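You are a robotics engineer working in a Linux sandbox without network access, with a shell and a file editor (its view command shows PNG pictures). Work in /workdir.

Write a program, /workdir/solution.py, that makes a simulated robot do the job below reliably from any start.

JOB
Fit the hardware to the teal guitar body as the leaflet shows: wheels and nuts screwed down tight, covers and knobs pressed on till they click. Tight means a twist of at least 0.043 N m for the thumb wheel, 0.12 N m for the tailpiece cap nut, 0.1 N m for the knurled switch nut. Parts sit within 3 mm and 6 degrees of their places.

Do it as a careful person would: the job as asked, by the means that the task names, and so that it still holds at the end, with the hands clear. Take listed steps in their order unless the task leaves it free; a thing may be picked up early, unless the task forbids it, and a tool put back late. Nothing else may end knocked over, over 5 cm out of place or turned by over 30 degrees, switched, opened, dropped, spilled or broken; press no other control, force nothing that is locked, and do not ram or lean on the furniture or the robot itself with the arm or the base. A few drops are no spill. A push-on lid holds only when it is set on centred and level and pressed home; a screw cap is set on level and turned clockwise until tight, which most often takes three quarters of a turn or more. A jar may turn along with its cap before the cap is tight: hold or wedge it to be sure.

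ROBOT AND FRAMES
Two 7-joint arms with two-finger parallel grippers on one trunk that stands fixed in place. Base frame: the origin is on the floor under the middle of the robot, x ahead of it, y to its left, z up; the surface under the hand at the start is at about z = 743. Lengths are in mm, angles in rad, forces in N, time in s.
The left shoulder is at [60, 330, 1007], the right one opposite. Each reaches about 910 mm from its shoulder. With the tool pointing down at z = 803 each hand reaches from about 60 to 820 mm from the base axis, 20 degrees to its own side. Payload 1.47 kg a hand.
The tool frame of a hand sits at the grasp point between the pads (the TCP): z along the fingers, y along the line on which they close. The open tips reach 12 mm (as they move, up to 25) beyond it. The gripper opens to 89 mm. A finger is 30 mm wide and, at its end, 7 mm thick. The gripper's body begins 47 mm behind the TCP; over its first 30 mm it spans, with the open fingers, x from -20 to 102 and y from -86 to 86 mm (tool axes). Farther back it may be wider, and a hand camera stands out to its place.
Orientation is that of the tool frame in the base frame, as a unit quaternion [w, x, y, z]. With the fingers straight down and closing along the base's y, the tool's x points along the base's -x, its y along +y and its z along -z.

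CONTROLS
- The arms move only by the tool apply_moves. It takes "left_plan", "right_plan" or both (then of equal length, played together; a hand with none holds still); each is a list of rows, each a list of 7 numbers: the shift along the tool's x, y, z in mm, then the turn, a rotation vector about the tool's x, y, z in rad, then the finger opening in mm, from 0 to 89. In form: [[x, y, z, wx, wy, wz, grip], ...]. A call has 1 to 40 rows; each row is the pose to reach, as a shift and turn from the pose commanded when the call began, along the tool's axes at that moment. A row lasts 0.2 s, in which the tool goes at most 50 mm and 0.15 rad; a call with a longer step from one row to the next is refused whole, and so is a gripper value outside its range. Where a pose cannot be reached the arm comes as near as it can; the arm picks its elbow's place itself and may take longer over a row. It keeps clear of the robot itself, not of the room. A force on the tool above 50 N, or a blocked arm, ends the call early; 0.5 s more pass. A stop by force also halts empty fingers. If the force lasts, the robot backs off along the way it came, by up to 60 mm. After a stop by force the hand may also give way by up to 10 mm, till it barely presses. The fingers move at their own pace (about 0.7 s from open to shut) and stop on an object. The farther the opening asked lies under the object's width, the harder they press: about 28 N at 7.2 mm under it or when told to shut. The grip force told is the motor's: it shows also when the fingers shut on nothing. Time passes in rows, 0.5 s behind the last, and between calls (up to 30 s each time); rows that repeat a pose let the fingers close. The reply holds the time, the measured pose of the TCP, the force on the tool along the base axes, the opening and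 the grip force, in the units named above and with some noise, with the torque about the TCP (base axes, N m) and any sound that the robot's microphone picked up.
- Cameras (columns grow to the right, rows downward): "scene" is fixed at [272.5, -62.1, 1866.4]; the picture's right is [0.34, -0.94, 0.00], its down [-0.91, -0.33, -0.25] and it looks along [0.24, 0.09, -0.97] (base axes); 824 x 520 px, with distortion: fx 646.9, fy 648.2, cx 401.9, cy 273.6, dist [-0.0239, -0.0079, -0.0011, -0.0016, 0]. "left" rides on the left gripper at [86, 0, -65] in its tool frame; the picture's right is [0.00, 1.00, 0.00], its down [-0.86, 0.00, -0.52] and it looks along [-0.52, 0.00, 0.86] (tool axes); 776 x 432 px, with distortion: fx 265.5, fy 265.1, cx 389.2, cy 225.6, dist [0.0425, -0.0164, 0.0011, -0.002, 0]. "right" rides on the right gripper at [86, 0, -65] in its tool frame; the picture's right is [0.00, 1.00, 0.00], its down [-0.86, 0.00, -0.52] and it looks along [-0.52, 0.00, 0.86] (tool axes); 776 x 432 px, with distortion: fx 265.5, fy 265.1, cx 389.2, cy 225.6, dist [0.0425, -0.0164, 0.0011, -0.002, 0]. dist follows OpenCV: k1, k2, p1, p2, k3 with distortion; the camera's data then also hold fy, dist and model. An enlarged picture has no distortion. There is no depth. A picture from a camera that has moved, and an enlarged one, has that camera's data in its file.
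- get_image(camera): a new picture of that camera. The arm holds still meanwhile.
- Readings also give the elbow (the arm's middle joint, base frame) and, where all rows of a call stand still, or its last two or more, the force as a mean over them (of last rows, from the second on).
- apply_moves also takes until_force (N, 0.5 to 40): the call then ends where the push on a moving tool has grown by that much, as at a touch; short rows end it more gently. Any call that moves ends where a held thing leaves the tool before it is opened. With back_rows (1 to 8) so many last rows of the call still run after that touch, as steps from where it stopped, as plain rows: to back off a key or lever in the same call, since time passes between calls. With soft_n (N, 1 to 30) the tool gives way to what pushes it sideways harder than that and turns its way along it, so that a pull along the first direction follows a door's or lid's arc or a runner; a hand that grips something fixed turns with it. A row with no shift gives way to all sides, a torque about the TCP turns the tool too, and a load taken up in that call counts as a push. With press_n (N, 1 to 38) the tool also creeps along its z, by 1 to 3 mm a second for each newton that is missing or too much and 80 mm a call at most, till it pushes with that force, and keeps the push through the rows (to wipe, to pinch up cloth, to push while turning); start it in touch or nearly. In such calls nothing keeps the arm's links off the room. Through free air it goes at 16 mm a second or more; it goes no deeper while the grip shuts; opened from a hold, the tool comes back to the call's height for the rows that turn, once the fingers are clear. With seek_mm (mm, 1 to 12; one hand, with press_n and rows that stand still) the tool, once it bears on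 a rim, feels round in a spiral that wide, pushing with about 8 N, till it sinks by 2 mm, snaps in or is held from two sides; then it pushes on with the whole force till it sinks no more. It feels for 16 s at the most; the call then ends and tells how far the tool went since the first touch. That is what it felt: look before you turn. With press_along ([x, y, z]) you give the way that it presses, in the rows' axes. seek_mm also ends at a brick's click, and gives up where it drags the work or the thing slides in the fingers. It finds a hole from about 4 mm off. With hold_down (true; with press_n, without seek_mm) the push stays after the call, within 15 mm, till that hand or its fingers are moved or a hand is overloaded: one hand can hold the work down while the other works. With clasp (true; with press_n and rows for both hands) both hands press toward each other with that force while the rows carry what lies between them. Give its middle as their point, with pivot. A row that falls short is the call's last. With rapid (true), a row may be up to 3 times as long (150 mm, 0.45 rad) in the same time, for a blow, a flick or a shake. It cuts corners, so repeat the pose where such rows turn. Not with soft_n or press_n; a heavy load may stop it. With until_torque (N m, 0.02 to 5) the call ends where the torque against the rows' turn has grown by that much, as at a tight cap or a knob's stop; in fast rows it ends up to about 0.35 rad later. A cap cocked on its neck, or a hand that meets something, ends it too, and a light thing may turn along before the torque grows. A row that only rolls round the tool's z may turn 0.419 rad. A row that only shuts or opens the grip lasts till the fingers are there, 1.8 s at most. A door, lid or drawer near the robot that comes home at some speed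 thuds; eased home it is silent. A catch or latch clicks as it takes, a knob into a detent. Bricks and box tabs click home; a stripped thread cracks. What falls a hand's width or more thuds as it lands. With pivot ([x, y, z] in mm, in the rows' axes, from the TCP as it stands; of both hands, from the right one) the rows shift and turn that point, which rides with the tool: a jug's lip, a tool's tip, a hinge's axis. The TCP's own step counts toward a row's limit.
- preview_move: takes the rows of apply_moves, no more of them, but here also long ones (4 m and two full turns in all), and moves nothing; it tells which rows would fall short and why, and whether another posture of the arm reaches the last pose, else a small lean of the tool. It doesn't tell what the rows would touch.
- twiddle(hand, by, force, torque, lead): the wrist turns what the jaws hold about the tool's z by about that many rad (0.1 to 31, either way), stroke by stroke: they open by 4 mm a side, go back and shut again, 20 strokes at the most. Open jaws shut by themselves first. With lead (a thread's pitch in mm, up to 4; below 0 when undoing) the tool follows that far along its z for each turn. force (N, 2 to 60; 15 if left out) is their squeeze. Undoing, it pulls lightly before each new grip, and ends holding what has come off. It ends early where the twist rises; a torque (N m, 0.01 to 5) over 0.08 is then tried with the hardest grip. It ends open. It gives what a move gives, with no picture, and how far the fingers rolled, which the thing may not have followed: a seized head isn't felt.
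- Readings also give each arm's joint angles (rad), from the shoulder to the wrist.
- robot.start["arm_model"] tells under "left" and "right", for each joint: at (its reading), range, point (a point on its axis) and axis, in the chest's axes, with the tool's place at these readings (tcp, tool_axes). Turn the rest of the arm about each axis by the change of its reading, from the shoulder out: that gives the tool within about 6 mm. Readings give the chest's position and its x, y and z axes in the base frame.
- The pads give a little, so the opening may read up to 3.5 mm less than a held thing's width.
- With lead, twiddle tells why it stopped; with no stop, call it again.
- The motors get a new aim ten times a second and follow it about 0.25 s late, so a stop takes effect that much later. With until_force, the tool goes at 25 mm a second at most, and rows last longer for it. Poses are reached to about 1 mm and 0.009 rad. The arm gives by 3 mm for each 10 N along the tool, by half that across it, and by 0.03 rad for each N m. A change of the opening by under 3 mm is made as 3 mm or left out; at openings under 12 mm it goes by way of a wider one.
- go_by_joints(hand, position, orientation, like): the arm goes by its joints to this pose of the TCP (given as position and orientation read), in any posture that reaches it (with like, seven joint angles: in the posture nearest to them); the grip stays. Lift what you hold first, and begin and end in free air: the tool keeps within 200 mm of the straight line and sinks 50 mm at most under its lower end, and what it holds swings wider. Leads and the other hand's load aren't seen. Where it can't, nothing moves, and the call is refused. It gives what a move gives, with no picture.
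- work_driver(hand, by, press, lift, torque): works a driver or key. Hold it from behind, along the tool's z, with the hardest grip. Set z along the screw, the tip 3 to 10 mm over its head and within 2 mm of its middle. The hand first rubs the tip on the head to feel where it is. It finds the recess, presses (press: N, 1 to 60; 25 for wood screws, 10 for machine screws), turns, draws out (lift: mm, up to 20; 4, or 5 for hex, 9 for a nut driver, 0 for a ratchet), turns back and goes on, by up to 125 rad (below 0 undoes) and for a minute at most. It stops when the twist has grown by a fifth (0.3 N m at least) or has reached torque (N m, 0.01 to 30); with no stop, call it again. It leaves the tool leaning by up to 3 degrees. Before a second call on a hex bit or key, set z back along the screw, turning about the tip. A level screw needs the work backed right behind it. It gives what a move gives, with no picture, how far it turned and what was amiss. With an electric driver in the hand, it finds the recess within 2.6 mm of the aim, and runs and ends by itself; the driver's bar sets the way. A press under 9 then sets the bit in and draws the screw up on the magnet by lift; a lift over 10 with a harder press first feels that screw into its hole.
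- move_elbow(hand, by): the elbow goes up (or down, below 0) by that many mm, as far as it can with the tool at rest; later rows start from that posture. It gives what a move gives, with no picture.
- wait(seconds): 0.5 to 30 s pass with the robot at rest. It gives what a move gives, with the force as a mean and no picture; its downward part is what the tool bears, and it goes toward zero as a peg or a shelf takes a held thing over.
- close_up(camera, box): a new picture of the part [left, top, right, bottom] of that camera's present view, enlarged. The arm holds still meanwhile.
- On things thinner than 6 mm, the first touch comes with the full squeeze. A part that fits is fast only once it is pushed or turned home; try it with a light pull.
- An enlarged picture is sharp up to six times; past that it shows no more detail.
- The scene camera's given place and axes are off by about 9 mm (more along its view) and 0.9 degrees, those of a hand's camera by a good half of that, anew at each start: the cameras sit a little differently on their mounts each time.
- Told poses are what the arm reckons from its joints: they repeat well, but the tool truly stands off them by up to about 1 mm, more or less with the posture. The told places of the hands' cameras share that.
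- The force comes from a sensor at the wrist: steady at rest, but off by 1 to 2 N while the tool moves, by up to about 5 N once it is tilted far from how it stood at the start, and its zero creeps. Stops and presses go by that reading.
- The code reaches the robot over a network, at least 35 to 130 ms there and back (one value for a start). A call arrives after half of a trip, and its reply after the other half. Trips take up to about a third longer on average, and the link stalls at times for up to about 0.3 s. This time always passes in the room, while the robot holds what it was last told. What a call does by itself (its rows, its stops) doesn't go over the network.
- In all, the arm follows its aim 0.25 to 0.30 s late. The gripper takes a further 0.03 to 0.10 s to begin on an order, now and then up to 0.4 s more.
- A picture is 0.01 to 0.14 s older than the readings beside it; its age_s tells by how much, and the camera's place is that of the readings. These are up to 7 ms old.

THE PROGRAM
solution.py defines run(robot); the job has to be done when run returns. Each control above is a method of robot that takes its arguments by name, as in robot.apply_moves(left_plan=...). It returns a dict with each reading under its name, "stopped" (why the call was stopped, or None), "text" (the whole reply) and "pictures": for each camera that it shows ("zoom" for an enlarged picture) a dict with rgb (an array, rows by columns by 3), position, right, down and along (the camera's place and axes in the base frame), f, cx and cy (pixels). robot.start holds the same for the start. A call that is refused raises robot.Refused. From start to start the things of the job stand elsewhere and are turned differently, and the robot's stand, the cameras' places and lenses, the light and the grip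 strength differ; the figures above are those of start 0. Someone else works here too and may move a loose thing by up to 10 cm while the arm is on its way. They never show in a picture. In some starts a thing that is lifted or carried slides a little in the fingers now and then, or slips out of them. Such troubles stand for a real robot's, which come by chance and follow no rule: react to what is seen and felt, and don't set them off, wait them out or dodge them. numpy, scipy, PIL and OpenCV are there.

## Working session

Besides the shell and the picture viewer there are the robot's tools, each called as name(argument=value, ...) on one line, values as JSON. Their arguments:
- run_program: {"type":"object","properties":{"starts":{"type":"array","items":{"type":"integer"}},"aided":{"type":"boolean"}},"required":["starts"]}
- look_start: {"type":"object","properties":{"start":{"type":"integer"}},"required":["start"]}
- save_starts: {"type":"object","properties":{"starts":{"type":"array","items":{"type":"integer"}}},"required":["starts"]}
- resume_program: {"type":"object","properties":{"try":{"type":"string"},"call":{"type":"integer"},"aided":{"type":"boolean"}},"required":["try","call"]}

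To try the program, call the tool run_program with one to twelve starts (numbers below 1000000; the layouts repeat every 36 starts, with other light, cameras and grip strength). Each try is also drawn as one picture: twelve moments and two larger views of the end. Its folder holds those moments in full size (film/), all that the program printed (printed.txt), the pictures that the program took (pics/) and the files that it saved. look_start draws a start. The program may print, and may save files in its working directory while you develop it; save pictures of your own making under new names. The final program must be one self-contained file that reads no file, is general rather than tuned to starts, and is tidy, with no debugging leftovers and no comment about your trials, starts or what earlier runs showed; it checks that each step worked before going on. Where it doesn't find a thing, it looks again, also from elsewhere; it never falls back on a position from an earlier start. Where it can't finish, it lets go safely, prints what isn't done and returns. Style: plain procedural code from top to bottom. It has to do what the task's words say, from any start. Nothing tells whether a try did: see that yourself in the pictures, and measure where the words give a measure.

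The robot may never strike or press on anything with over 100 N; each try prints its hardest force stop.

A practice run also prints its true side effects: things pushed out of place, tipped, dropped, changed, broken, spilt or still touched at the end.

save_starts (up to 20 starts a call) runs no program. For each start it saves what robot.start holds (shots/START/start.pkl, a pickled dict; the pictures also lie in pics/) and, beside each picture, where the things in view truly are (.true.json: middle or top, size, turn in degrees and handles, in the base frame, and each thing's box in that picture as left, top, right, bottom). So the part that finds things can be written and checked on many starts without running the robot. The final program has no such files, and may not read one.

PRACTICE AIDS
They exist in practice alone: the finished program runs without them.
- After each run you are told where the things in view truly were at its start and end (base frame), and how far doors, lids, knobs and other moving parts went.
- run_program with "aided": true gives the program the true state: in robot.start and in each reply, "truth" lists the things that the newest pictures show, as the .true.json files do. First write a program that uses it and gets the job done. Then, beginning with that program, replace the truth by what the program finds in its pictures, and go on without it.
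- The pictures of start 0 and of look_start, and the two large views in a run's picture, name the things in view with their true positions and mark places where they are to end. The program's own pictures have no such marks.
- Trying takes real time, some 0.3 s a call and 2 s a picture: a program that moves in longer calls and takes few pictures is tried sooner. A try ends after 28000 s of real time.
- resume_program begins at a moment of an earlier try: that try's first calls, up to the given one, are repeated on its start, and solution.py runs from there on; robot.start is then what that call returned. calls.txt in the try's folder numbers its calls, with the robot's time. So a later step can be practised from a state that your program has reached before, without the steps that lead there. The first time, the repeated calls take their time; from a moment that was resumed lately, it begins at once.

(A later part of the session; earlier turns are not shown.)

```bash
cd /workdir && ls && wc -l p?.py log.py && cat p1.py
```

```text
__pycache__
cal0.py
cal1.py
cal2.py
cal3.py
dev.py
dims.py
dv.py
e1.py
e10.py
e11.py
e12.py
e13.py
e14.py
e2.py
e3.py
e4.py
e5.py
e6.py
e7.py
e8.py
e9.py
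geo.py
lay.py
ld.py
log.py
mk
old
outl.py
outl2.py
p1.py
p2.py
p3.py
p4.py
p5.py
p6.py
p7.py
p9.py
pics
runs
sh.py
shots
solution.py
st.py
start0
t1.py
t10.py
t11.py
t12.py
t13.py
t14.py
t2.py
t3.py
t4.py
t5.py
t6.py
t7.py
t8.py
t9.py
tmp
tools.py
tr
  307 p1.py
  224 p2.py
  441 p3.py
  144 p4.py
  194 p5.py
  297 p6.py
   81 p7.py
  122 p9.py
   69 log.py
 1879 total
"""Fit the hardware to the teal guitar body, in the leaflet's order.

Every thing is a small edge model. The hand cameras find it by matching that model, first in a
picture flattened onto the table, then in close-ups. Poses are 4 x 4 matrices; mm, rad, N.
"""
from types import SimpleNamespace as Bag

import cv2
import numpy as np
from numpy.linalg import inv, norm, pinv
from scipy import fft
from scipy.optimize import least_squares
from scipy.spatial.transform import Rotation

UP = np.array([0.0, 0.0, 1.0])


# ---------------------------------------------------------------- geometry

def unit(v):
    return v / np.maximum(norm(v, axis=-1, keepdims=True), 1e-12)


def wrap(angle):
    return (angle + np.pi) % (2 * np.pi) - np.pi


def frame(place=(0, 0, 0), turn=(0, 0, 0)):
    T = np.eye(4)
    T[:3, :3] = cv2.Rodrigues(np.array(turn, float))[0]
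    T[:3, 3] = place
    return T


def level(place, yaw=0.0):
    return frame(place, (0, 0, yaw))


def shifted(T, by):
    return frame(by) @ T


def apply(T, points):
    return np.asarray(points, float) @ T[:3, :3].T + T[:3, 3]


def turn_of(R):
    return Rotation.from_matrix(R[:3, :3]).as_rotvec()


def yaw_of(T):
    return np.arctan2(-T[0, 1], T[1, 1])


def tilt_of(T):
    return np.arccos(min(1.0, abs(T[2, 2])))


def apart(A, B):
    """Distance between two poses, seen from above."""
    return norm(A[:2, 3] - B[:2, 3])


def circle(radius=1.0, corners=32):
    a = np.arange(corners) * 2 * np.pi / corners
    return radius * np.c_[np.cos(a), np.sin(a)]


def oblong(length, width, corner=0.0):
    out = []
    for k, (sx, sy) in enumerate([(1, 1), (-1, 1), (-1, -1), (1, -1)]):
        for a in (k + np.linspace(0, 1, 5 if corner else 1)) * np.pi / 2:
            out.append([sx * (length / 2 - corner) + corner * np.cos(a),
                        sy * (width / 2 - corner) + corner * np.sin(a)])
    return np.array(out)


# ---------------------------------------------------------------- edge models
# A shape has convex solids that hide things, and edge samples: point, direction, the normals of the two
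# faces that meet there, whether it is a crease or shows only as a silhouette, and whether it is telling.
# Telling edges border a face that looks upward; those show best, also on bright metal.

def samples(a, b, face1, face2, crease, spacing):
    n = max(1, round(norm(b - a) / spacing))
    telling = max(face1[2], face2[2]) > 0.4
    return [[*(a + (b - a) * (i + 0.5) / n), *unit(b - a), *face1, *face2, crease, telling] for i in range(n)]


def loft(outline, levels, at=(0, 0), rims=None, spacing=2.0):
    """An outline swept upward through (scale, z) levels; rims lists the levels with a clear edge."""
    rings = [np.c_[outline * scale + at, np.full(len(outline), z)] for scale, z in levels]
    n = len(outline)
    edges, solids, faces = [], [], [np.tile(-UP, (n, 1))]
    for low, high in zip(rings, rings[1:]):
        side = unit(np.cross(np.roll(low, -1, 0) - low, high - low))
        faces.append(side)
        solids.append(np.r_[np.c_[side, (side * low).sum(1)], [[0, 0, 1, high[0, 2]], [0, 0, -1, -low[0, 2]]]])
        for i in range(n):
            edges += samples(low[i], high[i], side[i - 1], side[i], False, spacing)
    faces.append(np.tile(UP, (n, 1)))
    for k in range(len(rings)) if rims is None else rims:
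        for i in range(n):
            edges += samples(rings[k][i], rings[k][(i + 1) % n], faces[k][i], faces[k + 1][i], True, spacing)
    return Bag(edges=np.array(edges), solids=solids)


def turned(levels, at=(0, 0), rims=None):
    return loft(circle(corners=32 if levels[0][0] > 5 else 16), levels, at, rims)


def block(length, width, bottom, top, at=(0, 0), corner=0.0, rims=None, spacing=2.0):
    return loft(oblong(length, width, corner), [(1, bottom), (1, top)], at, rims, spacing)


def mark(outline, z, at=(0, 0), spacing=2.0):
    """A line drawn on a level face, or the mouth of a hole in it."""
    ring = np.c_[outline + at, np.full(len(outline), z)]
    edges = [e for a, b in zip(ring, np.roll(ring, -1, 0)) for e in samples(a, b, UP, UP, True, spacing)]
    return Bag(edges=np.array(edges), solids=[])


def hole(radius, z, at=(0, 0)):
    return mark(circle(radius, 32 if radius > 5 else 16), z, at)


def joined(*shapes):
    return Bag(edges=np.concatenate([s.edges for s in shapes]), solids=[p for s in shapes for p in s.solids])


def carried(shape, T):
    edges = shape.edges.copy()
    edges[:, :12] = (edges[:, :12].reshape(-1, 4, 3) @ T[:3, :3].T).reshape(-1, 12)
    edges[:, :3] += T[:3, 3]
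    normals = [s[:, :3] @ T[:3, :3].T for s in shape.solids]
    return Bag(edges=edges, solids=[np.c_[n, s[:, 3] + n @ T[:3, 3]] for n, s in zip(normals, shape.solids)])


# ---------------------------------------------------------------- the things of the job
# A part's origin is the middle of its underside, with x along its length.

STRINGS = np.arange(6) - 2.5
KNOB = joined(turned([(12.5, 0), (12.45, 12.4), (10.2, 14.1)], rims=(0, 1)), hole(7.05, 14.1))
PARTS = {
    "thumb wheel": Bag(
        length=19, width=19, height=7, face=7,
        shape=joined(turned([(9.3, 3), (9.3, 7)]), hole(2.2, 7))),
    "saddle bridge": Bag(
        length=88, width=13, height=11.5, face=9.5,
        shape=joined(block(87.6, 12.8, 0, 8.8), hole(2.57, 8.8, (-37, 0)), hole(2.57, 8.8, (37, 0)),
                     *[block(9.3, 4.4, 8.8, 11.1, (10.25 * k, 0), rims=(1,)) for k in STRINGS])),
    "tailpiece": Bag(
        length=102, width=18, height=12, face=4.8,
        shape=joined(block(101.9, 17.9, 0, 4.8), hole(4.65, 4.8, (-41, 0)), hole(4.65, 4.8, (41, 0)),
                     Bag(edges=np.zeros((0, 14)), solids=block(61, 12, 4.8, 10.5).solids))),
    "cap nut": Bag(
        length=17, width=17, height=15, face=13,
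        shape=turned([(8.4, 0), (8.5, 13)])),
    "switch ring": Bag(
        length=33, width=33, height=1.7, face=1.7,
        shape=joined(turned([(16.55, 0), (16.55, 1.7)], rims=(1,)), hole(6.38, 1.7))),
    "switch nut": Bag(
        length=19.5, width=19.5, height=6.1, face=6.1,
        shape=joined(turned([(9.55, 0), (9.55, 6.1)], rims=(1,)), hole(6.3, 6.1))),
    "pickup": Bag(
        length=85, width=35, height=23, face=21.5,
        shape=joined(Bag(edges=np.zeros((0, 14)), solids=block(84, 34, 0, 8).solids),
                     block(80.1, 29, 19.7, 20.7, rims=(1,)), *[hole(2.35, 23, (10 * k, 0)) for k in STRINGS])),
    "cover": Bag(
        length=86, width=35.2, height=14, face=14,
        shape=joined(block(86, 35.2, 0, 14, corner=5), *[hole(2.44, 14, (10 * k, 0)) for k in STRINGS])),
    "gold knob": Bag(length=25, width=25, height=14.1, face=13.3, shape=KNOB),
    "black knob": Bag(length=25, width=25, height=14.1, face=13.3, shape=KNOB),
}

KINDS = list(PARTS)

# The body's origin is the middle of the bridge cavity's mouth, with y toward the tail.
BODY_HEIGHT = 45.4
OUTLINE = np.array([
    (0, 231), (-45, 229), (-89, 220), (-120, 201), (-140, 178), (-153, 150), (-160, 112), (-157, 80),
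    (-145, 52), (-127, 25), (-108, -3), (-100, -30), (-104, -58), (-118, -92), (-126, -125), (-120, -148),
    (-104, -161), (-88, -158), (-75, -139), (-60, -129), (-45, -133), (-39, -150), (-37, -172), (-28, -185),
    (0, -188), (28, -185), (37, -172), (41, -153), (52, -147), (68, -152), (77, -172), (84, -193),
    (98, -197), (115, -191), (126, -170), (130, -143), (125, -112), (106, -63), (103, -40), (115, -7),
    (130, 15), (146, 42), (156, 68), (160, 100), (158, 126), (150, 158), (131, 188), (100, 208), (67, 222)], float)
POSTS = [(-37, 53), (37, 53)]
STUDS = [(-41, 105), (41, 105)]
POTS = [(-72, 186), (-107, 148), (-118, 99), (-105, 50)]
CAVITIES = [(0, 0), (0, -90)]
CAVITY, CAVITY_DEPTH = (85.9, 35.6), 10
SWITCH = (82, -94)
CLEARINGS = [(45, 172), (100, 115), (0, 170), (95, 40)]  # bare stretches of the top, where a part can be laid aside
FITTINGS = {
    **{at: turned([(2, 0), (2, 6.7), (1.7, 6.9), (1.7, 17.8), (0.7, 19)], at, (0, 2, 3, 4)) for at in POSTS},
    **{at: joined(turned([(7.2, 0), (7.2, 1.6), (6.4, 2.3)], at, (1,)),
                  turned([(4, 2.3), (4, 13.2), (3, 16)], at, (2,))) for at in STUDS},
    **{at: joined(loft(circle(corners=6), [(6.8, 0), (6.8, 1.25), (6.13, 2.3)], at, (1,)),
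                  turned([(3, 2.3), (3, 10.3), (1.87, 11.6)], at, (1,))) for at in POTS},
    **{at: mark(oblong(*CAVITY), 0, at) for at in CAVITIES},
    SWITCH: joined(turned([(6, 0), (6, 6.8), (4.5, 8.5)], SWITCH, (1, 2)),
                   turned([(2, 8.5), (2, 14), (3.5, 24), (3.5, 28.4), (1.5, 30)], SWITCH, (3,))),
}
NECK_POCKET = mark(oblong(54, 45), 0, (0, -153.5))

# Grips: the width between the pads, and how low and how high above the underside the finger tips may be.
GRIPS = {
    "thumb wheel": Bag(width=18.6, low=1.2, high=4.4),
    "saddle bridge": Bag(width=12.8, low=1.5, high=5),
    "tailpiece": Bag(width=17.9, low=1, high=2.8),
    "cap nut": Bag(width=16.9, low=4, high=8.5),
    "switch ring": Bag(width=33.1, low=-2.2, high=0.8),
    "switch nut": Bag(width=19.1, low=0.8, high=3.4),
    "pickup": Bag(width=29, low=14, high=16.5),
    "cover": Bag(width=35.2, low=4.5, high=9.5),
    "gold knob": Bag(width=25, low=4, high=8.5),
    "black knob": Bag(width=25, low=4, high=8.5),
}


# A part that has fallen may lie on its side or on its head. Each such way to lie is a kind of its own.
OVERTURNED = frame(turn=(np.pi, 0, 0))
UNDERSIDES = {  # as they look with the part on its head, with z from the underside
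    "thumb wheel": joined(turned([(4.5, -3), (4.5, 0)]), hole(2.2, 0)),
    "saddle bridge": joined(hole(2.57, 0, (-37, 0)), hole(2.57, 0, (37, 0))),
    "tailpiece": joined(hole(4.65, 0, (-41, 0)), hole(4.65, 0, (41, 0))),
    "cap nut": hole(4.3, 0),
    "switch nut": hole(6.3, 0),
    "pickup": block(85, 35, -8, 0),
    "cover": mark(oblong(82, 31.2, 3), 0),
    "gold knob": hole(3.2, 0),
    "black knob": hole(3.2, 0),
}


def add_way_to_lie(kind, on):
    """On its side, a round part has its top toward +x, a long one toward +y."""
    part = PARTS[kind]
    if on == "head":
        size, rest = (part.length, part.width, part.height), shifted(OVERTURNED, part.height * UP)
    elif part.length == part.width:
        size, rest = (part.height, part.width, part.width), frame((-part.height / 2, 0, part.width / 2), (0, np.pi / 2, 0))
    else:
        size, rest = (part.length, part.height, part.width), frame((0, -part.height / 2, part.width / 2), (-np.pi / 2, 0, 0))
    shape = carried(joined(part.shape, carried(UNDERSIDES[kind], OVERTURNED)), rest)
    shape.edges[:, 13] = shape.edges[:, [8, 11]].max(1) > 0.4 if on == "head" else shape.edges[:, 2] > 2
    face = size[2] / 2 if on == "side" and size[0] < 50 else size[2] - 3 * (kind == "thumb wheel")
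    outline = circle(size[0] / 2) if size[0] == size[1] else oblong(*size[:2])
    PARTS[f"{kind} on its {on}"] = Bag(length=size[0], width=size[1], height=size[2], face=face, shape=shape,
                                       plan=mark(outline, face), upright=kind, rest=rest)
    GRIPS[f"{kind} on its {on}"] = Bag(width=size[1] if on == "side" and size[0] > 50 else GRIPS[kind].width,
                                       low=max(0.5, face - 8), high=face - 2)


for name in KINDS:
    PARTS[name].plan, PARTS[name].upright, PARTS[name].rest = PARTS[name].shape, name, np.eye(4)
for name in UNDERSIDES:
    for way in ("side",) if name == "switch nut" else ("side", "head"):
        add_way_to_lie(name, way)


def steps(kind, places, entry, taken, home, thread=None, clicks=False):
    """Heights of the part's underside: where it meets its seat, under which the seat has taken it, and at home."""
    return [Bag(kind=kind, at=at, entry=entry, taken=taken, home=home, thread=thread, clicks=clicks) for at in places]


# A thread's floor is the least height above the body at which the finger tips begin a turn.
STEPS = [
    *steps("thumb wheel", POSTS, 19, 6, 0.4, thread=Bag(lead=0.7, turns=5, torque=0.11, floor=2.3)),
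    *steps("saddle bridge", [(0, 53)], 19, 10, 7.7),
    *steps("tailpiece", [(0, 105)], 16, 4.5, 2.5),
    *steps("cap nut", STUDS, 16, 16.8, 7.2, thread=Bag(lead=1.25, turns=7, torque=0.18, floor=16.6)),
    *steps("switch ring", [SWITCH], 30, 6.5, 0.2),
    *steps("switch nut", [SWITCH], 30, 9.5, 1.7, thread=Bag(lead=1, turns=6, torque=0.16, floor=3.6)),
    *steps("pickup", CAVITIES, 0, -7.5, -9.6),
    *steps("cover", CAVITIES, 13, 7, 0.3, clicks=True),
    *[step for kind, at in zip(("black knob", "gold knob") * 2, POTS) for step in steps(kind, [at], 11.6, 6, 2.3, clicks=True)],
]

MAT = Bag(length=343, width=469, height=3, shape=mark(oblong(343, 469), 3, spacing=8))
BOARD = Bag(length=118, width=98, height=8, shape=mark(oblong(118, 98), 8, spacing=3))
PEGS = [(x, y) for x in (-42, -4.3, 4.3, 42) for y in (-26.3, 26.3)]
LEAFLET = Bag(width=423, height=301, lean=0.51)


# ---------------------------------------------------------------- the gripper

def tip_reach(opening):
    """How far the finger tips reach beyond the TCP; they swing on 55 mm links."""
    return np.sqrt(55 ** 2 - (opening / 2 - 8.935) ** 2) - 30.04


def gripper_boxes(opening):
    """Boxes (x0, x1, y0, y1, z0, z1) in the tool frame: both fingers first, then hand, camera and wrist."""
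    y, tip = opening / 2, tip_reach(opening)
    finger = [(-12.5, 12.5, y, y + 7, tip - 43, tip), (-16, 16, y, y + 7, tip - 43, tip - 2.5),
              (-8, 8, y, y + 13, tip - 43, tip - 9), (-10, 10, y, y + 24, tip - 58, tip - 40),
              (-12, 12, y, y + 42, tip - 100, tip - 56)]
    mirrored = [(x0, x1, -y1, -y0, z0, z1) for x0, x1, y0, y1, z0, z1 in finger]
    return finger + mirrored + [(-26, 26, -48, 48, -120, -47), (-52, -26, -20, 20, -120, -63),
                                (26, 106, -18, 18, -100, -47), (-55, 55, -55, 55, -270, -120)]


def finger_solids(tool, opening):
    """The fingers, a little fat, as they hide things from their hand's camera."""
    boxes = [block(x1 - x0 + 1, y1 - y0 + 0.6, z0, z1 + 0.5, ((x0 + x1) / 2, (y0 + y1) / 2), spacing=99)
             for x0, x1, y0, y1, z0, z1 in gripper_boxes(opening)[:10]]
    return carried(joined(*boxes), tool).solids
```

```bash
cd /workdir && cat p2.py p3.py
```

```text
# ---------------------------------------------------------------- pictures

def view_of(picture):
    """A picture made ready for matching."""
    rgb, f = picture["rgb"], picture["f"]
    if "dist" in picture:
        K = np.array([[f, 0, picture["cx"]], [0, picture["fy"], picture["cy"]], [0, 0, 1]])
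        square = K.copy()
        square[1, 1] = f
        rgb = cv2.undistort(rgb, K, np.array(picture["dist"]), None, square)
    told = frame(picture["position"], turn_of(np.c_[picture["right"], picture["down"], picture["along"]]))
    tones = cv2.GaussianBlur(np.sqrt(rgb.astype(np.float32) + 8), (0, 0), 1.0 if f > 400 else 0.7)
    return Bag(rgb=rgb, tones=tones, told=told, camera=told, f=f, blockers=[],
               centre=np.array([picture["cx"], picture["cy"]]), size=np.array(rgb.shape[1::-1]))


def project(view, points):
    q = apply(inv(view.camera), points)
    return q[..., :2] / np.maximum(q[..., 2:], 1.0) * view.f + view.centre


def in_picture(view, pixels, border=5):
    return ((pixels > border) & (pixels < view.size - border)).all(-1)


def sample(image, pixels):
    pixels = np.clip(pixels, -9999, 9999).astype(np.float32)
    return cv2.remap(image, pixels[..., 0], pixels[..., 1], cv2.INTER_LINEAR, borderMode=cv2.BORDER_REPLICATE)


def hidden(points, eye, solids):
    out = np.zeros(len(points), bool)
    for planes in solids:
        gap = planes[:, 3] - 0.05 - points @ planes[:, :3].T
        rate = (eye - points) @ planes[:, :3].T
        t = gap / np.where(abs(rate) < 1e-9, 1e-9, rate)
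        out |= np.where(rate < 0, t, 0).max(1) < np.where(rate >= 0, t, 1).min(1).clip(max=1)
    return out


def unblocked(view):
    """Which pixels the fingers leave free."""
    u, v = np.meshgrid(*(np.arange(2, n, 4) for n in view.size))
    rays = np.stack([u - view.centre[0], v - view.centre[1], np.full(u.shape, view.f)], -1) * 200 / view.f
    blocked = hidden(apply(view.camera, rays.reshape(-1, 3)), view.camera[:3, 3], view.blockers).reshape(u.shape)
    return cv2.resize(cv2.dilate(blocked.astype(np.uint8), np.ones((5, 5))), tuple(view.size)) == 0


def seen_edges(view, shape, T):
    """The edge samples of a shape at T that show in the view, in the shape's own frame."""
    edges, eye = shape.edges, apply(inv(T), view.camera[:3, 3])
    ray = eye - edges[:, :3]
    front1, front2 = (ray * edges[:, 6:9]).sum(1) > 0, (ray * edges[:, 9:12]).sum(1) > 0
    edges = edges[np.where(edges[:, 12] > 0, front1 | front2, front1 ^ front2)]
    edges = edges[in_picture(view, project(view, apply(T, edges[:, :3])))]
    edges = edges[~hidden(edges[:, :3], eye, shape.solids)]
    return edges[~hidden(apply(T, edges[:, :3]), view.camera[:3, 3], view.blockers)]


def telling(edges):
    return edges[edges[:, 13] > 0]


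def outline_in(view, edges, T):
    """Pixels and picture normals of edge samples."""
    pixels = project(view, apply(T, edges[:, :3]))
    along = unit(project(view, apply(T, edges[:, :3] + 0.1 * edges[:, 3:6])) - pixels)
    return pixels, along[:, ::-1] * [1, -1]


def nearest_edges(view, pixels, normals, reach):
    """For each pixel: how far along its normal the likeliest picture edge lies, and a weight for it."""
    steps = np.arange(-reach - 1, reach + 1.01, 0.5)
    line = pixels[:, None] + steps[None, :, None] * normals[:, None]
    sideways = normals[:, None, ::-1] * [1, -1]
    profile = sum(sample(view.tones, line + k * sideways) for k in (-1.5, 0, 1.5)) / 3
    slope, steps = norm(profile[:, 2:] - profile[:, :-2], axis=2), steps[1:-1]
    middle = slope[:, 1:-1]
    peak = (middle >= slope[:, :-2]) & (middle > slope[:, 2:])
    k = np.argmax(peak * np.sqrt(middle) * np.exp(-0.7 * (steps[1:-1] / reach) ** 2), 1) + 1
    i = np.arange(len(pixels))
    a, b, c = slope[i, k - 1], slope[i, k], slope[i, k + 1]
    offset = steps[k] + np.clip(0.25 * (a - c) / np.minimum(a - 2 * b + c, -1e-6), -0.5, 0.5)
    return offset, np.clip((b * peak[i, k - 1] - 0.1) / 0.25, 0, 1)


def edge_field(tones, blur):
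    """Edge direction as a doubled angle (so dark-to-light equals light-to-dark), of length 1 where clear."""
    gx, gy = cv2.Scharr(tones, -1, 1, 0, scale=1 / 32), cv2.Scharr(tones, -1, 0, 1, scale=1 / 32)
    xx, yy, xy = (cv2.GaussianBlur((a * b).sum(2), (0, 0), blur) for a, b in ((gx, gx), (gy, gy), (gx, gy)))
    return ((xx - yy + 2j * xy) / (xx + yy + 0.05 / blur)).astype(np.complex64)


# ---------------------------------------------------------------- matching

def flattened(view, z, box, cell):
    """The picture laid onto the plane at z (rows along x, columns along y), and where it is valid."""
    x, y = np.meshgrid(np.arange(box[0], box[1], cell), np.arange(box[2], box[3], cell), indexing="ij")
    points = np.stack([x, y, np.full(x.shape, z)], -1)
    pixels = project(view, points)
    coarse = points[::4, ::4]
    blocked = hidden(coarse.reshape(-1, 3), view.camera[:3, 3], view.blockers).reshape(coarse.shape[:2])
    blocked = cv2.resize(cv2.dilate(blocked.astype(np.uint8), np.ones((3, 3))), x.shape[::-1])
    return Bag(view=view, z=z, origin=points[0, 0, :2], cell=cell, pixels=pixels,
               valid=in_picture(view, pixels, 3) & (blocked == 0))


def spectrum_of(flat):
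    if not hasattr(flat, "spectrum"):
        field = edge_field(sample(flat.view.tones, flat.pixels), 0.8) * flat.valid
        flat.spectrum = fft.fft2(field, [fft.next_fast_len(n + 40) for n in field.shape])
    return flat.spectrum


def candidates(flat, shape, face, yaws, count, least):
    """Poses at which the shape's telling edges, lying face above the plane, match best."""
    spectrum, eye = spectrum_of(flat), flat.view.camera[:3, 3]
    grow = (eye[2] - flat.z) / (eye[2] - flat.z - face)
    edges = telling(shape.edges[(shape.edges[:, 12] > 0) & (abs(shape.edges[:, 2] - face) < 2)])
    rows, columns = flat.valid.shape
    best, best_yaw = np.zeros((rows, columns), np.float32), np.zeros((rows, columns))
    for yaw in yaws:
        spin = np.exp(1j * yaw)
        at = (edges[:, 0] + 1j * edges[:, 1]) * spin * grow / flat.cell
        kernel = np.zeros(spectrum.shape, np.complex64)
        np.add.at(kernel, (np.rint(at.real).astype(int) % kernel.shape[0], np.rint(at.imag).astype(int) % kernel.shape[1]),
                  np.conj((edges[:, 3] + 1j * edges[:, 4]) * spin) ** 2 / len(edges))
        score = fft.ifft2(spectrum * np.conj(fft.fft2(kernel))).real[:rows, :columns]
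        best_yaw[score > best] = yaw
        best = np.maximum(best, score)
    window = 2 * round(6 / flat.cell) + 1
    peaks = np.argwhere((best > least) & (best == cv2.dilate(best, np.ones((window, window)))))
    found = []
    for i, j in sorted(peaks, key=lambda p: -best[p[0], p[1]])[:count]:
        place = eye[:2] + (flat.origin + flat.cell * np.array([i, j]) - eye[:2]) / grow
        found.append((float(best[i, j]), level((*place, flat.z), best_yaw[i, j])))
    return found


def best_of(view, shape, poses, blur):
    """The pose, of many alike, at which the shape's telling edges match the picture best."""
    middle = poses[len(poses) // 2]
    edges = telling(seen_edges(view, shape, middle))
    if len(edges) < 8:
        return middle
    edges = edges[::1 + len(edges) // 150]
    normals = outline_in(view, edges, middle)[1]
    field = edge_field(view.tones, blur)
    pixels = project(view, edges[:, :3] @ poses[:, :3, :3].transpose(0, 2, 1) + poses[:, None, :3, 3])
    inside = in_picture(view, pixels)
    pixels = np.where(inside[..., None], pixels, 0).round().astype(int)
    match = (field[pixels[..., 1], pixels[..., 0]] * (normals[:, 0] - 1j * normals[:, 1]) ** 2).real
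    return poses[np.argmax((match * inside).sum(1))]


def equations(view, edges, T, reach):
    """Picture misfit of the edges, its weights, and its derivatives by T's and the camera's own small motions."""
    pixels, normals = outline_in(view, edges, T)
    offset, weight = nearest_edges(view, pixels, normals, reach)
    to_camera = inv(view.camera) @ T
    q = apply(to_camera, edges[:, :3])
    by_point = np.c_[normals, -(normals * q[:, :2]).sum(1) / q[:, 2]] * view.f / q[:, 2:]
    by_shift = by_point @ to_camera[:3, :3]
    return offset, weight, np.c_[by_shift, np.cross(edges[:, :3], by_shift), -by_point, -np.cross(q, by_point)]


def fit(views, shape, T, slack, reaches, expected=None, mount_slack=None):
    """Settle T on the edges of the views, searching them within each of reaches (mm) in turn.

    slack (mm and rad, in the shape's axes) tells how far T may well lie from expected. With mount_slack the
    camera's mount is settled too, and the views' cameras are corrected.
    """
    expected = T if expected is None else expected
    stiffness = 1 / np.r_[slack, [1e-6] * 6 if mount_slack is None else mount_slack] ** 2
    for k, reach in enumerate(reaches):
        if k % 3 == 0:
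            shown = [seen_edges(view, shape, T) for view in views]
        rows, spreads = [], []
        for view, edges in zip(views, shown):
            if len(edges):
                pixels = max(2.5, reach * view.f / np.median(apply(inv(view.camera) @ T, edges[:, :3])[:, 2]))
                rows.append(equations(view, edges, T, pixels))
                spreads.append(np.full(len(edges), max(0.7, pixels / 5)))
        if not rows:
            break
        offset, weight, slopes = (np.concatenate(column) for column in zip(*rows))
        spread = np.concatenate(spreads)
        strays = [inv(expected) @ T, inv(views[0].told) @ views[0].camera]
        stray = np.concatenate([np.r_[S[:3, 3], turn_of(S)] for S in strays])
        if mount_slack is None:
            stray[6:] = 0
        step = np.zeros(12)
        for width in (4, 3, 2, 1.5, 1, 1, 1):
            w = weight / (1 + ((offset - slopes @ step) / (spread * width)) ** 2) / 2.5 ** 2
            step = np.linalg.solve(slopes.T @ (slopes * w[:, None]) + np.diag(stiffness),
                                   slopes.T @ (w * offset) - stiffness * stray)
        T = T @ frame(step[:3], step[3:6])
        if mount_slack is not None:
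            for view in views:
                view.camera = view.camera @ frame(step[6:9], step[9:])
    return T


def agreement(view, shape, T):
    """The share of the shape's telling edges in view that lie on picture edges, and how many are in view.

    Edges that run lengthwise and crosswise count alike, so that a mere line does not pass for a bar.
    """
    edges = telling(seen_edges(view, shape, T))
    if len(edges) < 8:
        return 0.0, 0
    pixels, normals = outline_in(view, edges, T)
    tolerance = max(1.0, 0.25 * view.f / norm(view.camera[:3, 3] - T[:3, 3]))
    offset, weight = nearest_edges(view, pixels, normals, 1.5 * tolerance + 1)
    met, lengthwise = weight * (abs(offset) < tolerance), abs(edges[:, 3]) > abs(edges[:, 4])
    shares = [(met[group].sum() + 3 * met.mean()) / (group.sum() + 3) for group in (lengthwise, ~lengthwise)]
    return float(np.sqrt(shares[0] * shares[1])), len(edges)


def colour_at(view, T, points):
    pixels = project(view, apply(T, points))
    return np.median(sample(view.rgb, pixels[None])[0], axis=0).astype(float)


# ---------------------------------------------------------------- the robot

S = Bag()  # all that is known so far; run() fills it
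HANDS = ("left", "right")
SHOULDER = {"left": np.array([60.0, 330, 1007]), "right": np.array([60.0, -330, 1007])}
JOINT_SIGNS = {"left": np.array([-1, 1, -1, 1, -1, 1, -1]), "right": np.ones(7)}
FINGERS_DOWN = frame(turn=(0, np.pi, 0))
MOUNT_SLACK = np.array([5, 5, 5, 0.01, 0.01, 0.01])


class Setback(Exception):
    """A step did not work; its text says why."""


class NoWay(Setback):
    """The hand cannot get there; nothing has moved."""


class Stuck(Exception):
    """The job cannot go on; its text says why."""


def call(control, **arguments):
    try:
        reply = getattr(S.robot, control)(**arguments)
    except S.robot.Refused as why:
        S.aimed = dict(S.tool)
        raise Setback(f"the robot refused: {why}") from why
    if "left_position" in reply:
        S.readings = reply
        S.tool = {hand: tool_in(reply, hand) for hand in HANDS}
    S.clicks += any(line.startswith("heard") and ("snap" in line or "click" in line) for line in reply["text"].split("\n"))
    return reply


def tool_in(reply, hand):
    w, x, y, z = reply[hand + "_orientation"]
    return frame(reply[hand + "_position"], Rotation.from_quat([x, y, z, w]).as_rotvec())


def width(hand):
    return S.readings[hand + "_grip_width"]


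def force_on(hand):
    return np.array(S.readings[hand + "_wrist_force"])


def joint_angles(hand):
    return np.array(S.readings[hand + "_joint angles"])


def pointing_down(place, heading, pitch=0.0, roll=0.0):
    """A tool pose. The camera looks along heading; a positive pitch swings the fingers toward the camera's side."""
    return level(place, heading) @ FINGERS_DOWN @ frame(turn=(0, pitch, 0)) @ frame(turn=(roll, 0, 0))


def bearing(hand, T):
    return np.arctan2(*(T[:2, 3] - SHOULDER[hand][:2])[::-1])


def wrist_angle(hand, T):
    """The last joint's angle at T with the elbow up. It cannot pass half a turn."""
    return wrap(bearing(hand, T) - yaw_of(T) - np.pi)


def within_reach(hand, T, spare=15):
    to_wrist = T[:3, 3] - 247 * T[:3, 2] - SHOULDER[hand]
    axial = to_wrist @ T[:3, 2]
    return 100 < np.hypot(axial, norm(to_wrist - axial * T[:3, 2]) - 76) < 649 - spare


def spin_to(hand, start, goal):
    """The hand's turn about the vertical from where it is to the goal, the way round that the wrist allows."""
    wrist = joint_angles(hand)[6] * JOINT_SIGNS[hand][6]
    spin = wrist + wrap(wrist_angle(hand, start) - wrist) - wrist_angle(hand, goal)
    return spin + wrap(bearing(hand, goal) - bearing(hand, start))


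def between(A, B, step, spin=None):
    """Poses from A to B in rows of at most step mm, turning about the vertical by spin."""
    spin = wrap(yaw_of(B) - yaw_of(A)) if spin is None else spin
    rest = turn_of(inv(A) @ frame(turn=-spin * UP) @ B)
    n = int(max(1, np.ceil(norm(B[:3, 3] - A[:3, 3]) / step), np.ceil((abs(spin) + norm(rest)) / 0.135)))
    poses = []
    for share in np.arange(1, n + 1) / n:
        poses.append(frame(turn=share * spin * UP) @ A @ frame(turn=share * rest))
        poses[-1][:3, 3] = A[:3, 3] + share * (B[:3, 3] - A[:3, 3])
    return poses


def play(hand, poses, **options):
    """Take the tool through the poses. Returns the last reply; it ends at the first stop.

    Rows count from the pose last commanded, which the robot does not tell: S.aimed keeps track of it.
    """
    origin = S.aimed[hand]
    for first in range(0, len(poses), 40):
        steps = [inv(origin) @ T for T in poses[first:first + 40]]
        rows = [[*map(float, T[:3, 3]), *map(float, turn_of(T)), float(S.opening[hand])] for T in steps]
        reply = call("apply_moves", **{hand + "_plan": rows}, **options)
        if reply["stopped"]:
            break
        origin = origin @ steps[-1]
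    miss = inv(origin) @ S.tool[hand]
    if options and (reply["stopped"] or "press_n" in options):
        way = unit(steps[-1][:3, 3] if reply["stopped"] else np.array(options.get("press_along", UP)))
        S.aimed[hand] = origin @ frame(way * (way @ miss[:3, 3]))
    elif reply["stopped"] or norm(miss[:3, 3]) > 4 or norm(turn_of(miss)) > 0.04:
        S.aimed[hand] = S.tool[hand]
    else:
        share = 0 if options else 0.3 if norm(origin[:3, 3] - S.aimed[hand][:3, 3]) < 60 else 0.7
        S.aimed[hand] = origin @ frame(share * miss[:3, 3], share * turn_of(miss))
    return reply


def move(hand, goal, step=40, rest=0, **options):
    start = S.aimed[hand]
    return play(hand, between(start, goal, step, spin_to(hand, start, goal)) + [goal] * rest, **options)


def rise(hand, by, step=8):
    return move(hand, shifted(S.aimed[hand], by * UP), step)


def pause(hand, rows=2):
    aimed = S.aimed[hand]
    if not play(hand, [aimed] * rows)["stopped"]:
        S.aimed[hand] = aimed


def settle_on(hand, goal, within=0.8):
    """Bring the tool to rest at the goal, a short way off. The arm skips tiny steps, so it hops to mend a miss."""
    poses = between(S.aimed[hand], goal, 12, spin_to(hand, S.aimed[hand], goal))
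    for _ in range(4):
        if play(hand, poses + [goal])["stopped"]:
            raise Setback(f"the {hand} hand was stopped: {S.readings['stopped']}")
        miss = inv(goal) @ S.tool[hand]
        if norm(miss[:2, 3]) < within and norm(turn_of(miss)) < 0.012:
            return
        poses = between(S.aimed[hand], shifted(goal, 2 * UP), 12) + [goal]
    if norm(miss[:3, 3]) > 3 or norm(turn_of(miss)) > 0.04:
        raise Setback(f"the {hand} hand does not get where it should")


def set_opening(hand, opening):
    if opening != S.opening[hand]:
        S.opening[hand] = opening
        pause(hand, 1)


def lower(hand, by, force=3.0, step=2):
    """Go straight down, but stop at a touch. Tells whether there was one."""
    return move(hand, shifted(S.aimed[hand], -by * UP), step, until_force=force)["stopped"] is not None


def look(hand, points=None):
    """A picture from the hand's camera: all of its view, or a close-up that holds the points."""
    if points is None:
        picture = call("get_image", camera=hand)["pictures"][hand]
    else:
        lens = S.lens[hand]
        lens.camera = S.tool[hand] @ S.mount[hand]
        pixels = project(lens, points)
        low, high = pixels.min(0).clip(0, lens.size), pixels.max(0).clip(0, lens.size)
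        half = lens.size / 2 * np.clip(((high - low + 6) / lens.size).max(), 1 / 6, 1)
        middle = np.clip((low + high) / 2, half, lens.size - half)
        picture = call("close_up", camera=hand, box=[int(k) for k in (*(middle - half), *(middle + half))])["pictures"]["zoom"]
    return hand_view(hand, picture, S.tool[hand], width(hand))


def hand_view(hand, picture, tool, opening):
    """The camera's pose is taken from the tool's, so that what is seen and what is read agree."""
    view = view_of(picture)
    view.tool, view.blockers = tool, finger_solids(tool, opening)
    view.told = view.camera = tool @ S.mount[hand]
    return view


def corners_of(kind, T, margin):
    """Points that a close-up of the part should hold."""
    part = PARTS[kind]
    outline = footprint(kind, margin)
    return apply(T, np.concatenate([np.c_[outline, np.full(len(outline), z)] for z in (0, part.height)]))


def is_round(kind):
    return PARTS[kind].length == PARTS[kind].width


def footprint(kind, margin=0.0):
    part = PARTS[kind]
    if is_round(kind):
        return circle(part.width / 2 + margin, 16)
    return oblong(part.length + 2 * margin, part.width + 2 * margin)


def underside(kind, margin=0.0):
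    """Points round the rim of a part's underside, and along its middle."""
    outline, shares = footprint(kind, margin), [0] if is_round(kind) else np.arange(12) / 12
    rim = np.array([a + (b - a) * share for a, b in zip(outline, np.roll(outline, 1, 0)) for share in shares])
    return np.c_[np.r_[rim, rim * (1, 0)], np.zeros(2 * len(rim))]


# ---------------------------------------------------------------- what stands in the way

MAP_ORIGIN, MAP_SIZE = np.array([100, -650]), np.array([1000, 1450])  # one cell per mm


def table_z():
    return S.body[2, 3] - BODY_HEIGHT


def cells(points):
    return np.clip(np.rint(points[..., :2] - MAP_ORIGIN), 0, MAP_SIZE - 1).astype(np.int32)


def raise_map(heights, T, outline, top):
    ring = cells(apply(T, np.c_[outline, np.zeros(len(outline))]))
    low, high = ring.min(0), ring.max(0) + 1
    patch = heights[low[0]:high[0], low[1]:high[1]]
    inside = cv2.fillPoly(np.zeros(patch.shape, np.uint8), [np.ascontiguousarray((ring - low)[:, ::-1])], 1)
    patch[inside > 0] = np.maximum(patch[inside > 0], top)


def ground_map():
    """Heights of what a part can lie on: table, mat, peg board and body."""
    heights = np.full(MAP_SIZE, table_z(), np.float32)
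    for T, thing in ((S.mat, MAT), (S.board, BOARD)):
        if T is not None:
            raise_map(heights, T, oblong(thing.length, thing.width), table_z() + thing.height)
    floor = heights.copy()
    raise_map(heights, S.body, OUTLINE, S.body[2, 3])
    for at in CAVITIES:
        raise_map(floor, S.body, oblong(*CAVITY) + at, S.body[2, 3] - CAVITY_DEPTH)
    return np.where(floor > table_z() + 20, floor, heights)


def obstacle_map(without=None, with_loose=True):
    """Heights of everything that is known, but for one part or all loose ones."""
    if S.body is None:
        return np.full(MAP_SIZE, 850, np.float32)
    heights = ground_map()
    for at, fitting in FITTINGS.items():
        if fitting.solids:
            raise_map(heights, S.body, circle(7.2) + at, S.body[2, 3] + 2.5)
            raise_map(heights, S.body, circle(6 if at == SWITCH else 4) + at, S.body[2, 3] + fitting.edges[:, 2].max() + 1)
    for at in PEGS if S.board is not None else []:
        raise_map(heights, S.board, circle(3) + at, table_z() + BOARD.height + 5)
    for part in S.fitted + (S.loose if with_loose else []):
        if part is not without:
            T = pose_of(part)
            top = corners_of(part.kind, T, 0)[:, 2].max()
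            if part.kind == "tailpiece":
                raise_map(heights, T, oblong(61, 18), top)
                top -= 7
            raise_map(heights, T, footprint(part.kind), top)
    if S.leaflet is not None:
        depth = LEAFLET.height * np.sin(LEAFLET.lean)
        for x in np.arange(0, depth, 5):
            strip = oblong(depth + 60 - x, LEAFLET.width + 16) + ((depth + 60 + x) / 2 - 8, 0)
            raise_map(heights, S.leaflet, strip, table_z() + (x + 5) / np.tan(LEAFLET.lean))
    heights[:, cells(np.array([0, S.wall - 8]))[1]:] = 2000
    return heights


def pose_of(part):
    return part.pose if part.on_body is None else S.body @ part.on_body


def widened(heights, margin):
    return cv2.dilate(heights, cv2.getStructuringElement(cv2.MORPH_ELLIPSE, (2 * margin + 1,) * 2))


def gripper_points(opening):
    """Points spread over the undersides of the gripper's boxes, and up the wrist."""
    points = []
    for x0, x1, y0, y1, z0, z1 in gripper_boxes(opening):
        step = 3.5 if z1 > 0 else 9
        xs, ys = (np.linspace(a, b, 2 + int((b - a) / step)) for a, b in ((x0, x1), (y0, y1)))
        points += [(x, y, z1) for x in xs for y in ys] + [(x, y, z0) for x in (x0, x1) for y in (y0, y1)]
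    return np.array(points)


def headroom(heights, T, points):
    """How far the points, carried by T, could sink before they meet something."""
    points = apply(T, points)
    at = cells(points)
    return float((points[:, 2] - heights[at[:, 0], at[:, 1]]).min())


def carried_points(hand, opening):
    """Points over the gripper and what it holds."""
    points = [gripper_points(width(hand))]
    if S.held[hand] is None:
        return np.concatenate(points + [gripper_points(opening)])
    kind = S.held[hand].kind
    return np.concatenate(points + [apply(S.in_hand[hand], underside(kind)), corners_of(kind, S.in_hand[hand], 0)])


# ---------------------------------------------------------------- ways for the arm

def arm_at(hand, angles):
    """The joints' places and axes, and the tool's pose, at these joint angles."""
    model, T = S.arm_model[hand], S.chest
    places, axes = [], []
    for point, axis, angle in zip(np.array(model["point"]), np.array(model["axis"]), angles - model["at"]):
        places.append(apply(T, point))
        axes.append(T[:3, :3] @ axis)
        T = T @ frame(point, axis * angle) @ frame(-point)
    return np.array(places), np.array(axes), T @ frame(model["tcp"], turn_of(np.transpose(model["tool_axes"])))


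def wall_gap(places, axes):
    """How far the housings of elbow and wrist stand off the wall."""
    return S.wall - max(places[3, 1] + 75 * abs(axes[3, 1]) + 55, places[5, 1] + 60 * abs(axes[5, 1]) + 45)


def rehearse(hand, poses):
    """The least gap to the wall as the arm follows the poses, and its last joint angles; None if it cannot."""
    angles = joint_angles(hand)
    low, high = np.transpose(S.arm_model[hand]["range"])
    low, high = np.minimum(low + 0.15, angles - 0.03), np.maximum(high - 0.15, angles + 0.03)
    gaps = []
    for goal in poses:
        if not within_reach(hand, goal, spare=4):
            return None
        for _ in range(2):
            places, axes, T = arm_at(hand, angles)
            miss = np.r_[goal[:3, 3] - T[:3, 3], turn_of(goal @ inv(T))]
            angles = angles + pinv(np.c_[np.cross(axes, T[:3, 3] - places), axes].T) @ miss
        if (angles < low).any() or (angles > high).any():
            return None
        gaps.append(wall_gap(places, axes))
    return min(gaps), angles


# Each schedule lists stops: the place (start, halfway, goal) and the share of the hand's turn made by then.
SCHEDULES = ([(1, 0.5)], [(0, 1), (1, 1)], [(1, 0), (1, 1)], [(1, 0), (2, 0)])


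def clear_heights(path, heights, points, slope):
    """For each pose of a path, a height that clears everything there; they change by slope mm a row at most."""
    needed = [max(T[2, 3] + 10 - headroom(heights, T, points) for T in [A] + between(A, B, 12))
              for A, B in zip(path, path[1:])]
    needed = np.maximum([needed[0]] + needed, needed + [needed[-1]])
    rows = np.arange(len(path))
    return (needed - slope * abs(rows[:, None] - rows)).max(1)


def way_to(hand, goal, heights, points):
    """Poses that rise clear of everything, cross to above the goal and come down on it; or None.

    A part is carried slowly and low, so that it comes to no harm if it falls.
    """
    start, laden = S.aimed[hand], S.held[hand] is not None
    spin = spin_to(hand, start, goal)
    rest = turn_of(inv(start) @ frame(turn=-spin * UP) @ goal)
    middle = (start[:3, 3] + goal[:3, 3]) / 2
    least_gap = min(15, wall_gap(*arm_at(hand, joint_angles(hand))[:2]) - 3)
    ways = []
    for detour in (0, 70, 140):
        places = [start[:3, 3], middle + detour * unit(np.r_[500, SHOULDER[hand][1] / 2, middle[2]] - middle), goal[:3, 3]]
        for schedule in SCHEDULES:
            stops = [(0, 0), *schedule, (2, 1)]
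            poses = [frame(turn=share * spin * UP) @ start @ frame(turn=share * rest) for _, share in stops]
            poses = [shifted(T, places[k] - T[:3, 3]) for T, (k, _) in zip(poses, stops)]
            legs = zip(poses, poses[1:], np.diff([share for _, share in stops]) * spin)
            path = [start] + [T for A, B, turn in legs for T in between(A, B, 22 if laden else 45, turn)]
            zs = clear_heights(path, heights, points, 22 if laden else 0)
            path = [shifted(T, (z - T[2, 3] if laden else max(0, z - T[2, 3])) * UP) for T, z in zip(path, zs)]
            ascent = between(start, path[0], 20) if abs(path[0][2, 3] - start[2, 3]) > 1 else []
            descent = between(path[-1], goal, 20) if abs(path[-1][2, 3] - goal[2, 3]) > 1 else []
            outcome = rehearse(hand, ascent + path[1:] + descent) if zs.max() < 1300 else None
            if outcome is not None and outcome[0] > least_gap:
                cost = max(zs.max(), min(start[2, 3], goal[2, 3]) + 40) + 2 * len(path) + 3 * max(0, 35 - outcome[0])
                ways.append((cost + 60 * abs(outcome[1][2]), ascent, path[1:] + descent))
        if ways and min(len(ascent) for _, ascent, _ in ways) < 7:
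            break
    return min(ways, key=lambda way: way[0])[1:] if ways else None


def travel(hand, goals, opening=None):
    """Go to the first of the goals to which there is a way, and tell which that is."""
    opening = S.opening[hand] if opening is None else opening
    heights, points = widened(obstacle_map(), 10), carried_points(hand, opening)
    if S.held[hand] is not None:
        heights = np.maximum(heights, table_z() + 14)  # in case a part lies where none is known
    for k, goal in enumerate(goals):
        way = way_to(hand, goal, heights, points)
        if way is not None:
            break
    else:
        raise NoWay(f"the {hand} hand has no free way")
    ascent, onward = way
    if opening != S.opening[hand] and ascent:
        play(hand, ascent)
        ascent = []
    S.opening[hand] = opening
    reply = play(hand, ascent + onward + [goal] * 2)
    if reply["stopped"]:
        raise Setback(f"the {hand} hand was stopped on its way: {reply['stopped']}")
    if norm(S.tool[hand][:3, 3] - goal[:3, 3]) > 6 or norm(turn_of(inv(goal) @ S.tool[hand])) > 0.06:
        raise Setback(f"the {hand} hand does not get where it should")
    return k


def any_heading(hand, place, pitch=0.0):
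    """Tool poses at a place, the one with the wrist in the middle of its range first."""
    ahead = bearing(hand, frame(place)) + np.pi
    return [pointing_down(place, ahead + turn, pitch) for turn in (0, 0.8, 1.6, -0.8)]


def square_elbow(hand):
    """The elbow drifts round as the hand turns here and there. Bring it back over the shoulder."""
    travel(hand, any_heading(hand, (490, SHOULDER[hand][1] / 2, 1020)))
    T, like = S.tool[hand], joint_angles(hand)
    like[[0, 2, 4]] = like[0] + like[2], 0, 0
    x, y, z, w = Rotation.from_matrix(T[:3, :3]).as_quat()
    call("go_by_joints", hand=hand, position=T[:3, 3].tolist(), orientation=[w, x, y, z], like=like.tolist())
    S.aimed[hand] = S.tool[hand]


def park(hand):
    """Put the hand out of the other's way, high above its own side of the table."""
    place = np.array([430, SHOULDER[hand][1], 1270])
    if norm(S.tool[hand][:3, 3] - place) > 20:
        travel(hand, any_heading(hand, place))


def other(hand):
    return "left" if hand == "right" else "right"


def use(hand):
    park(other(hand))
    S.body = S.body_by.get(hand, S.body)
    if abs(joint_angles(hand)[2]) > 0.6 and S.held[hand] is None:
        square_elbow(hand)
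```

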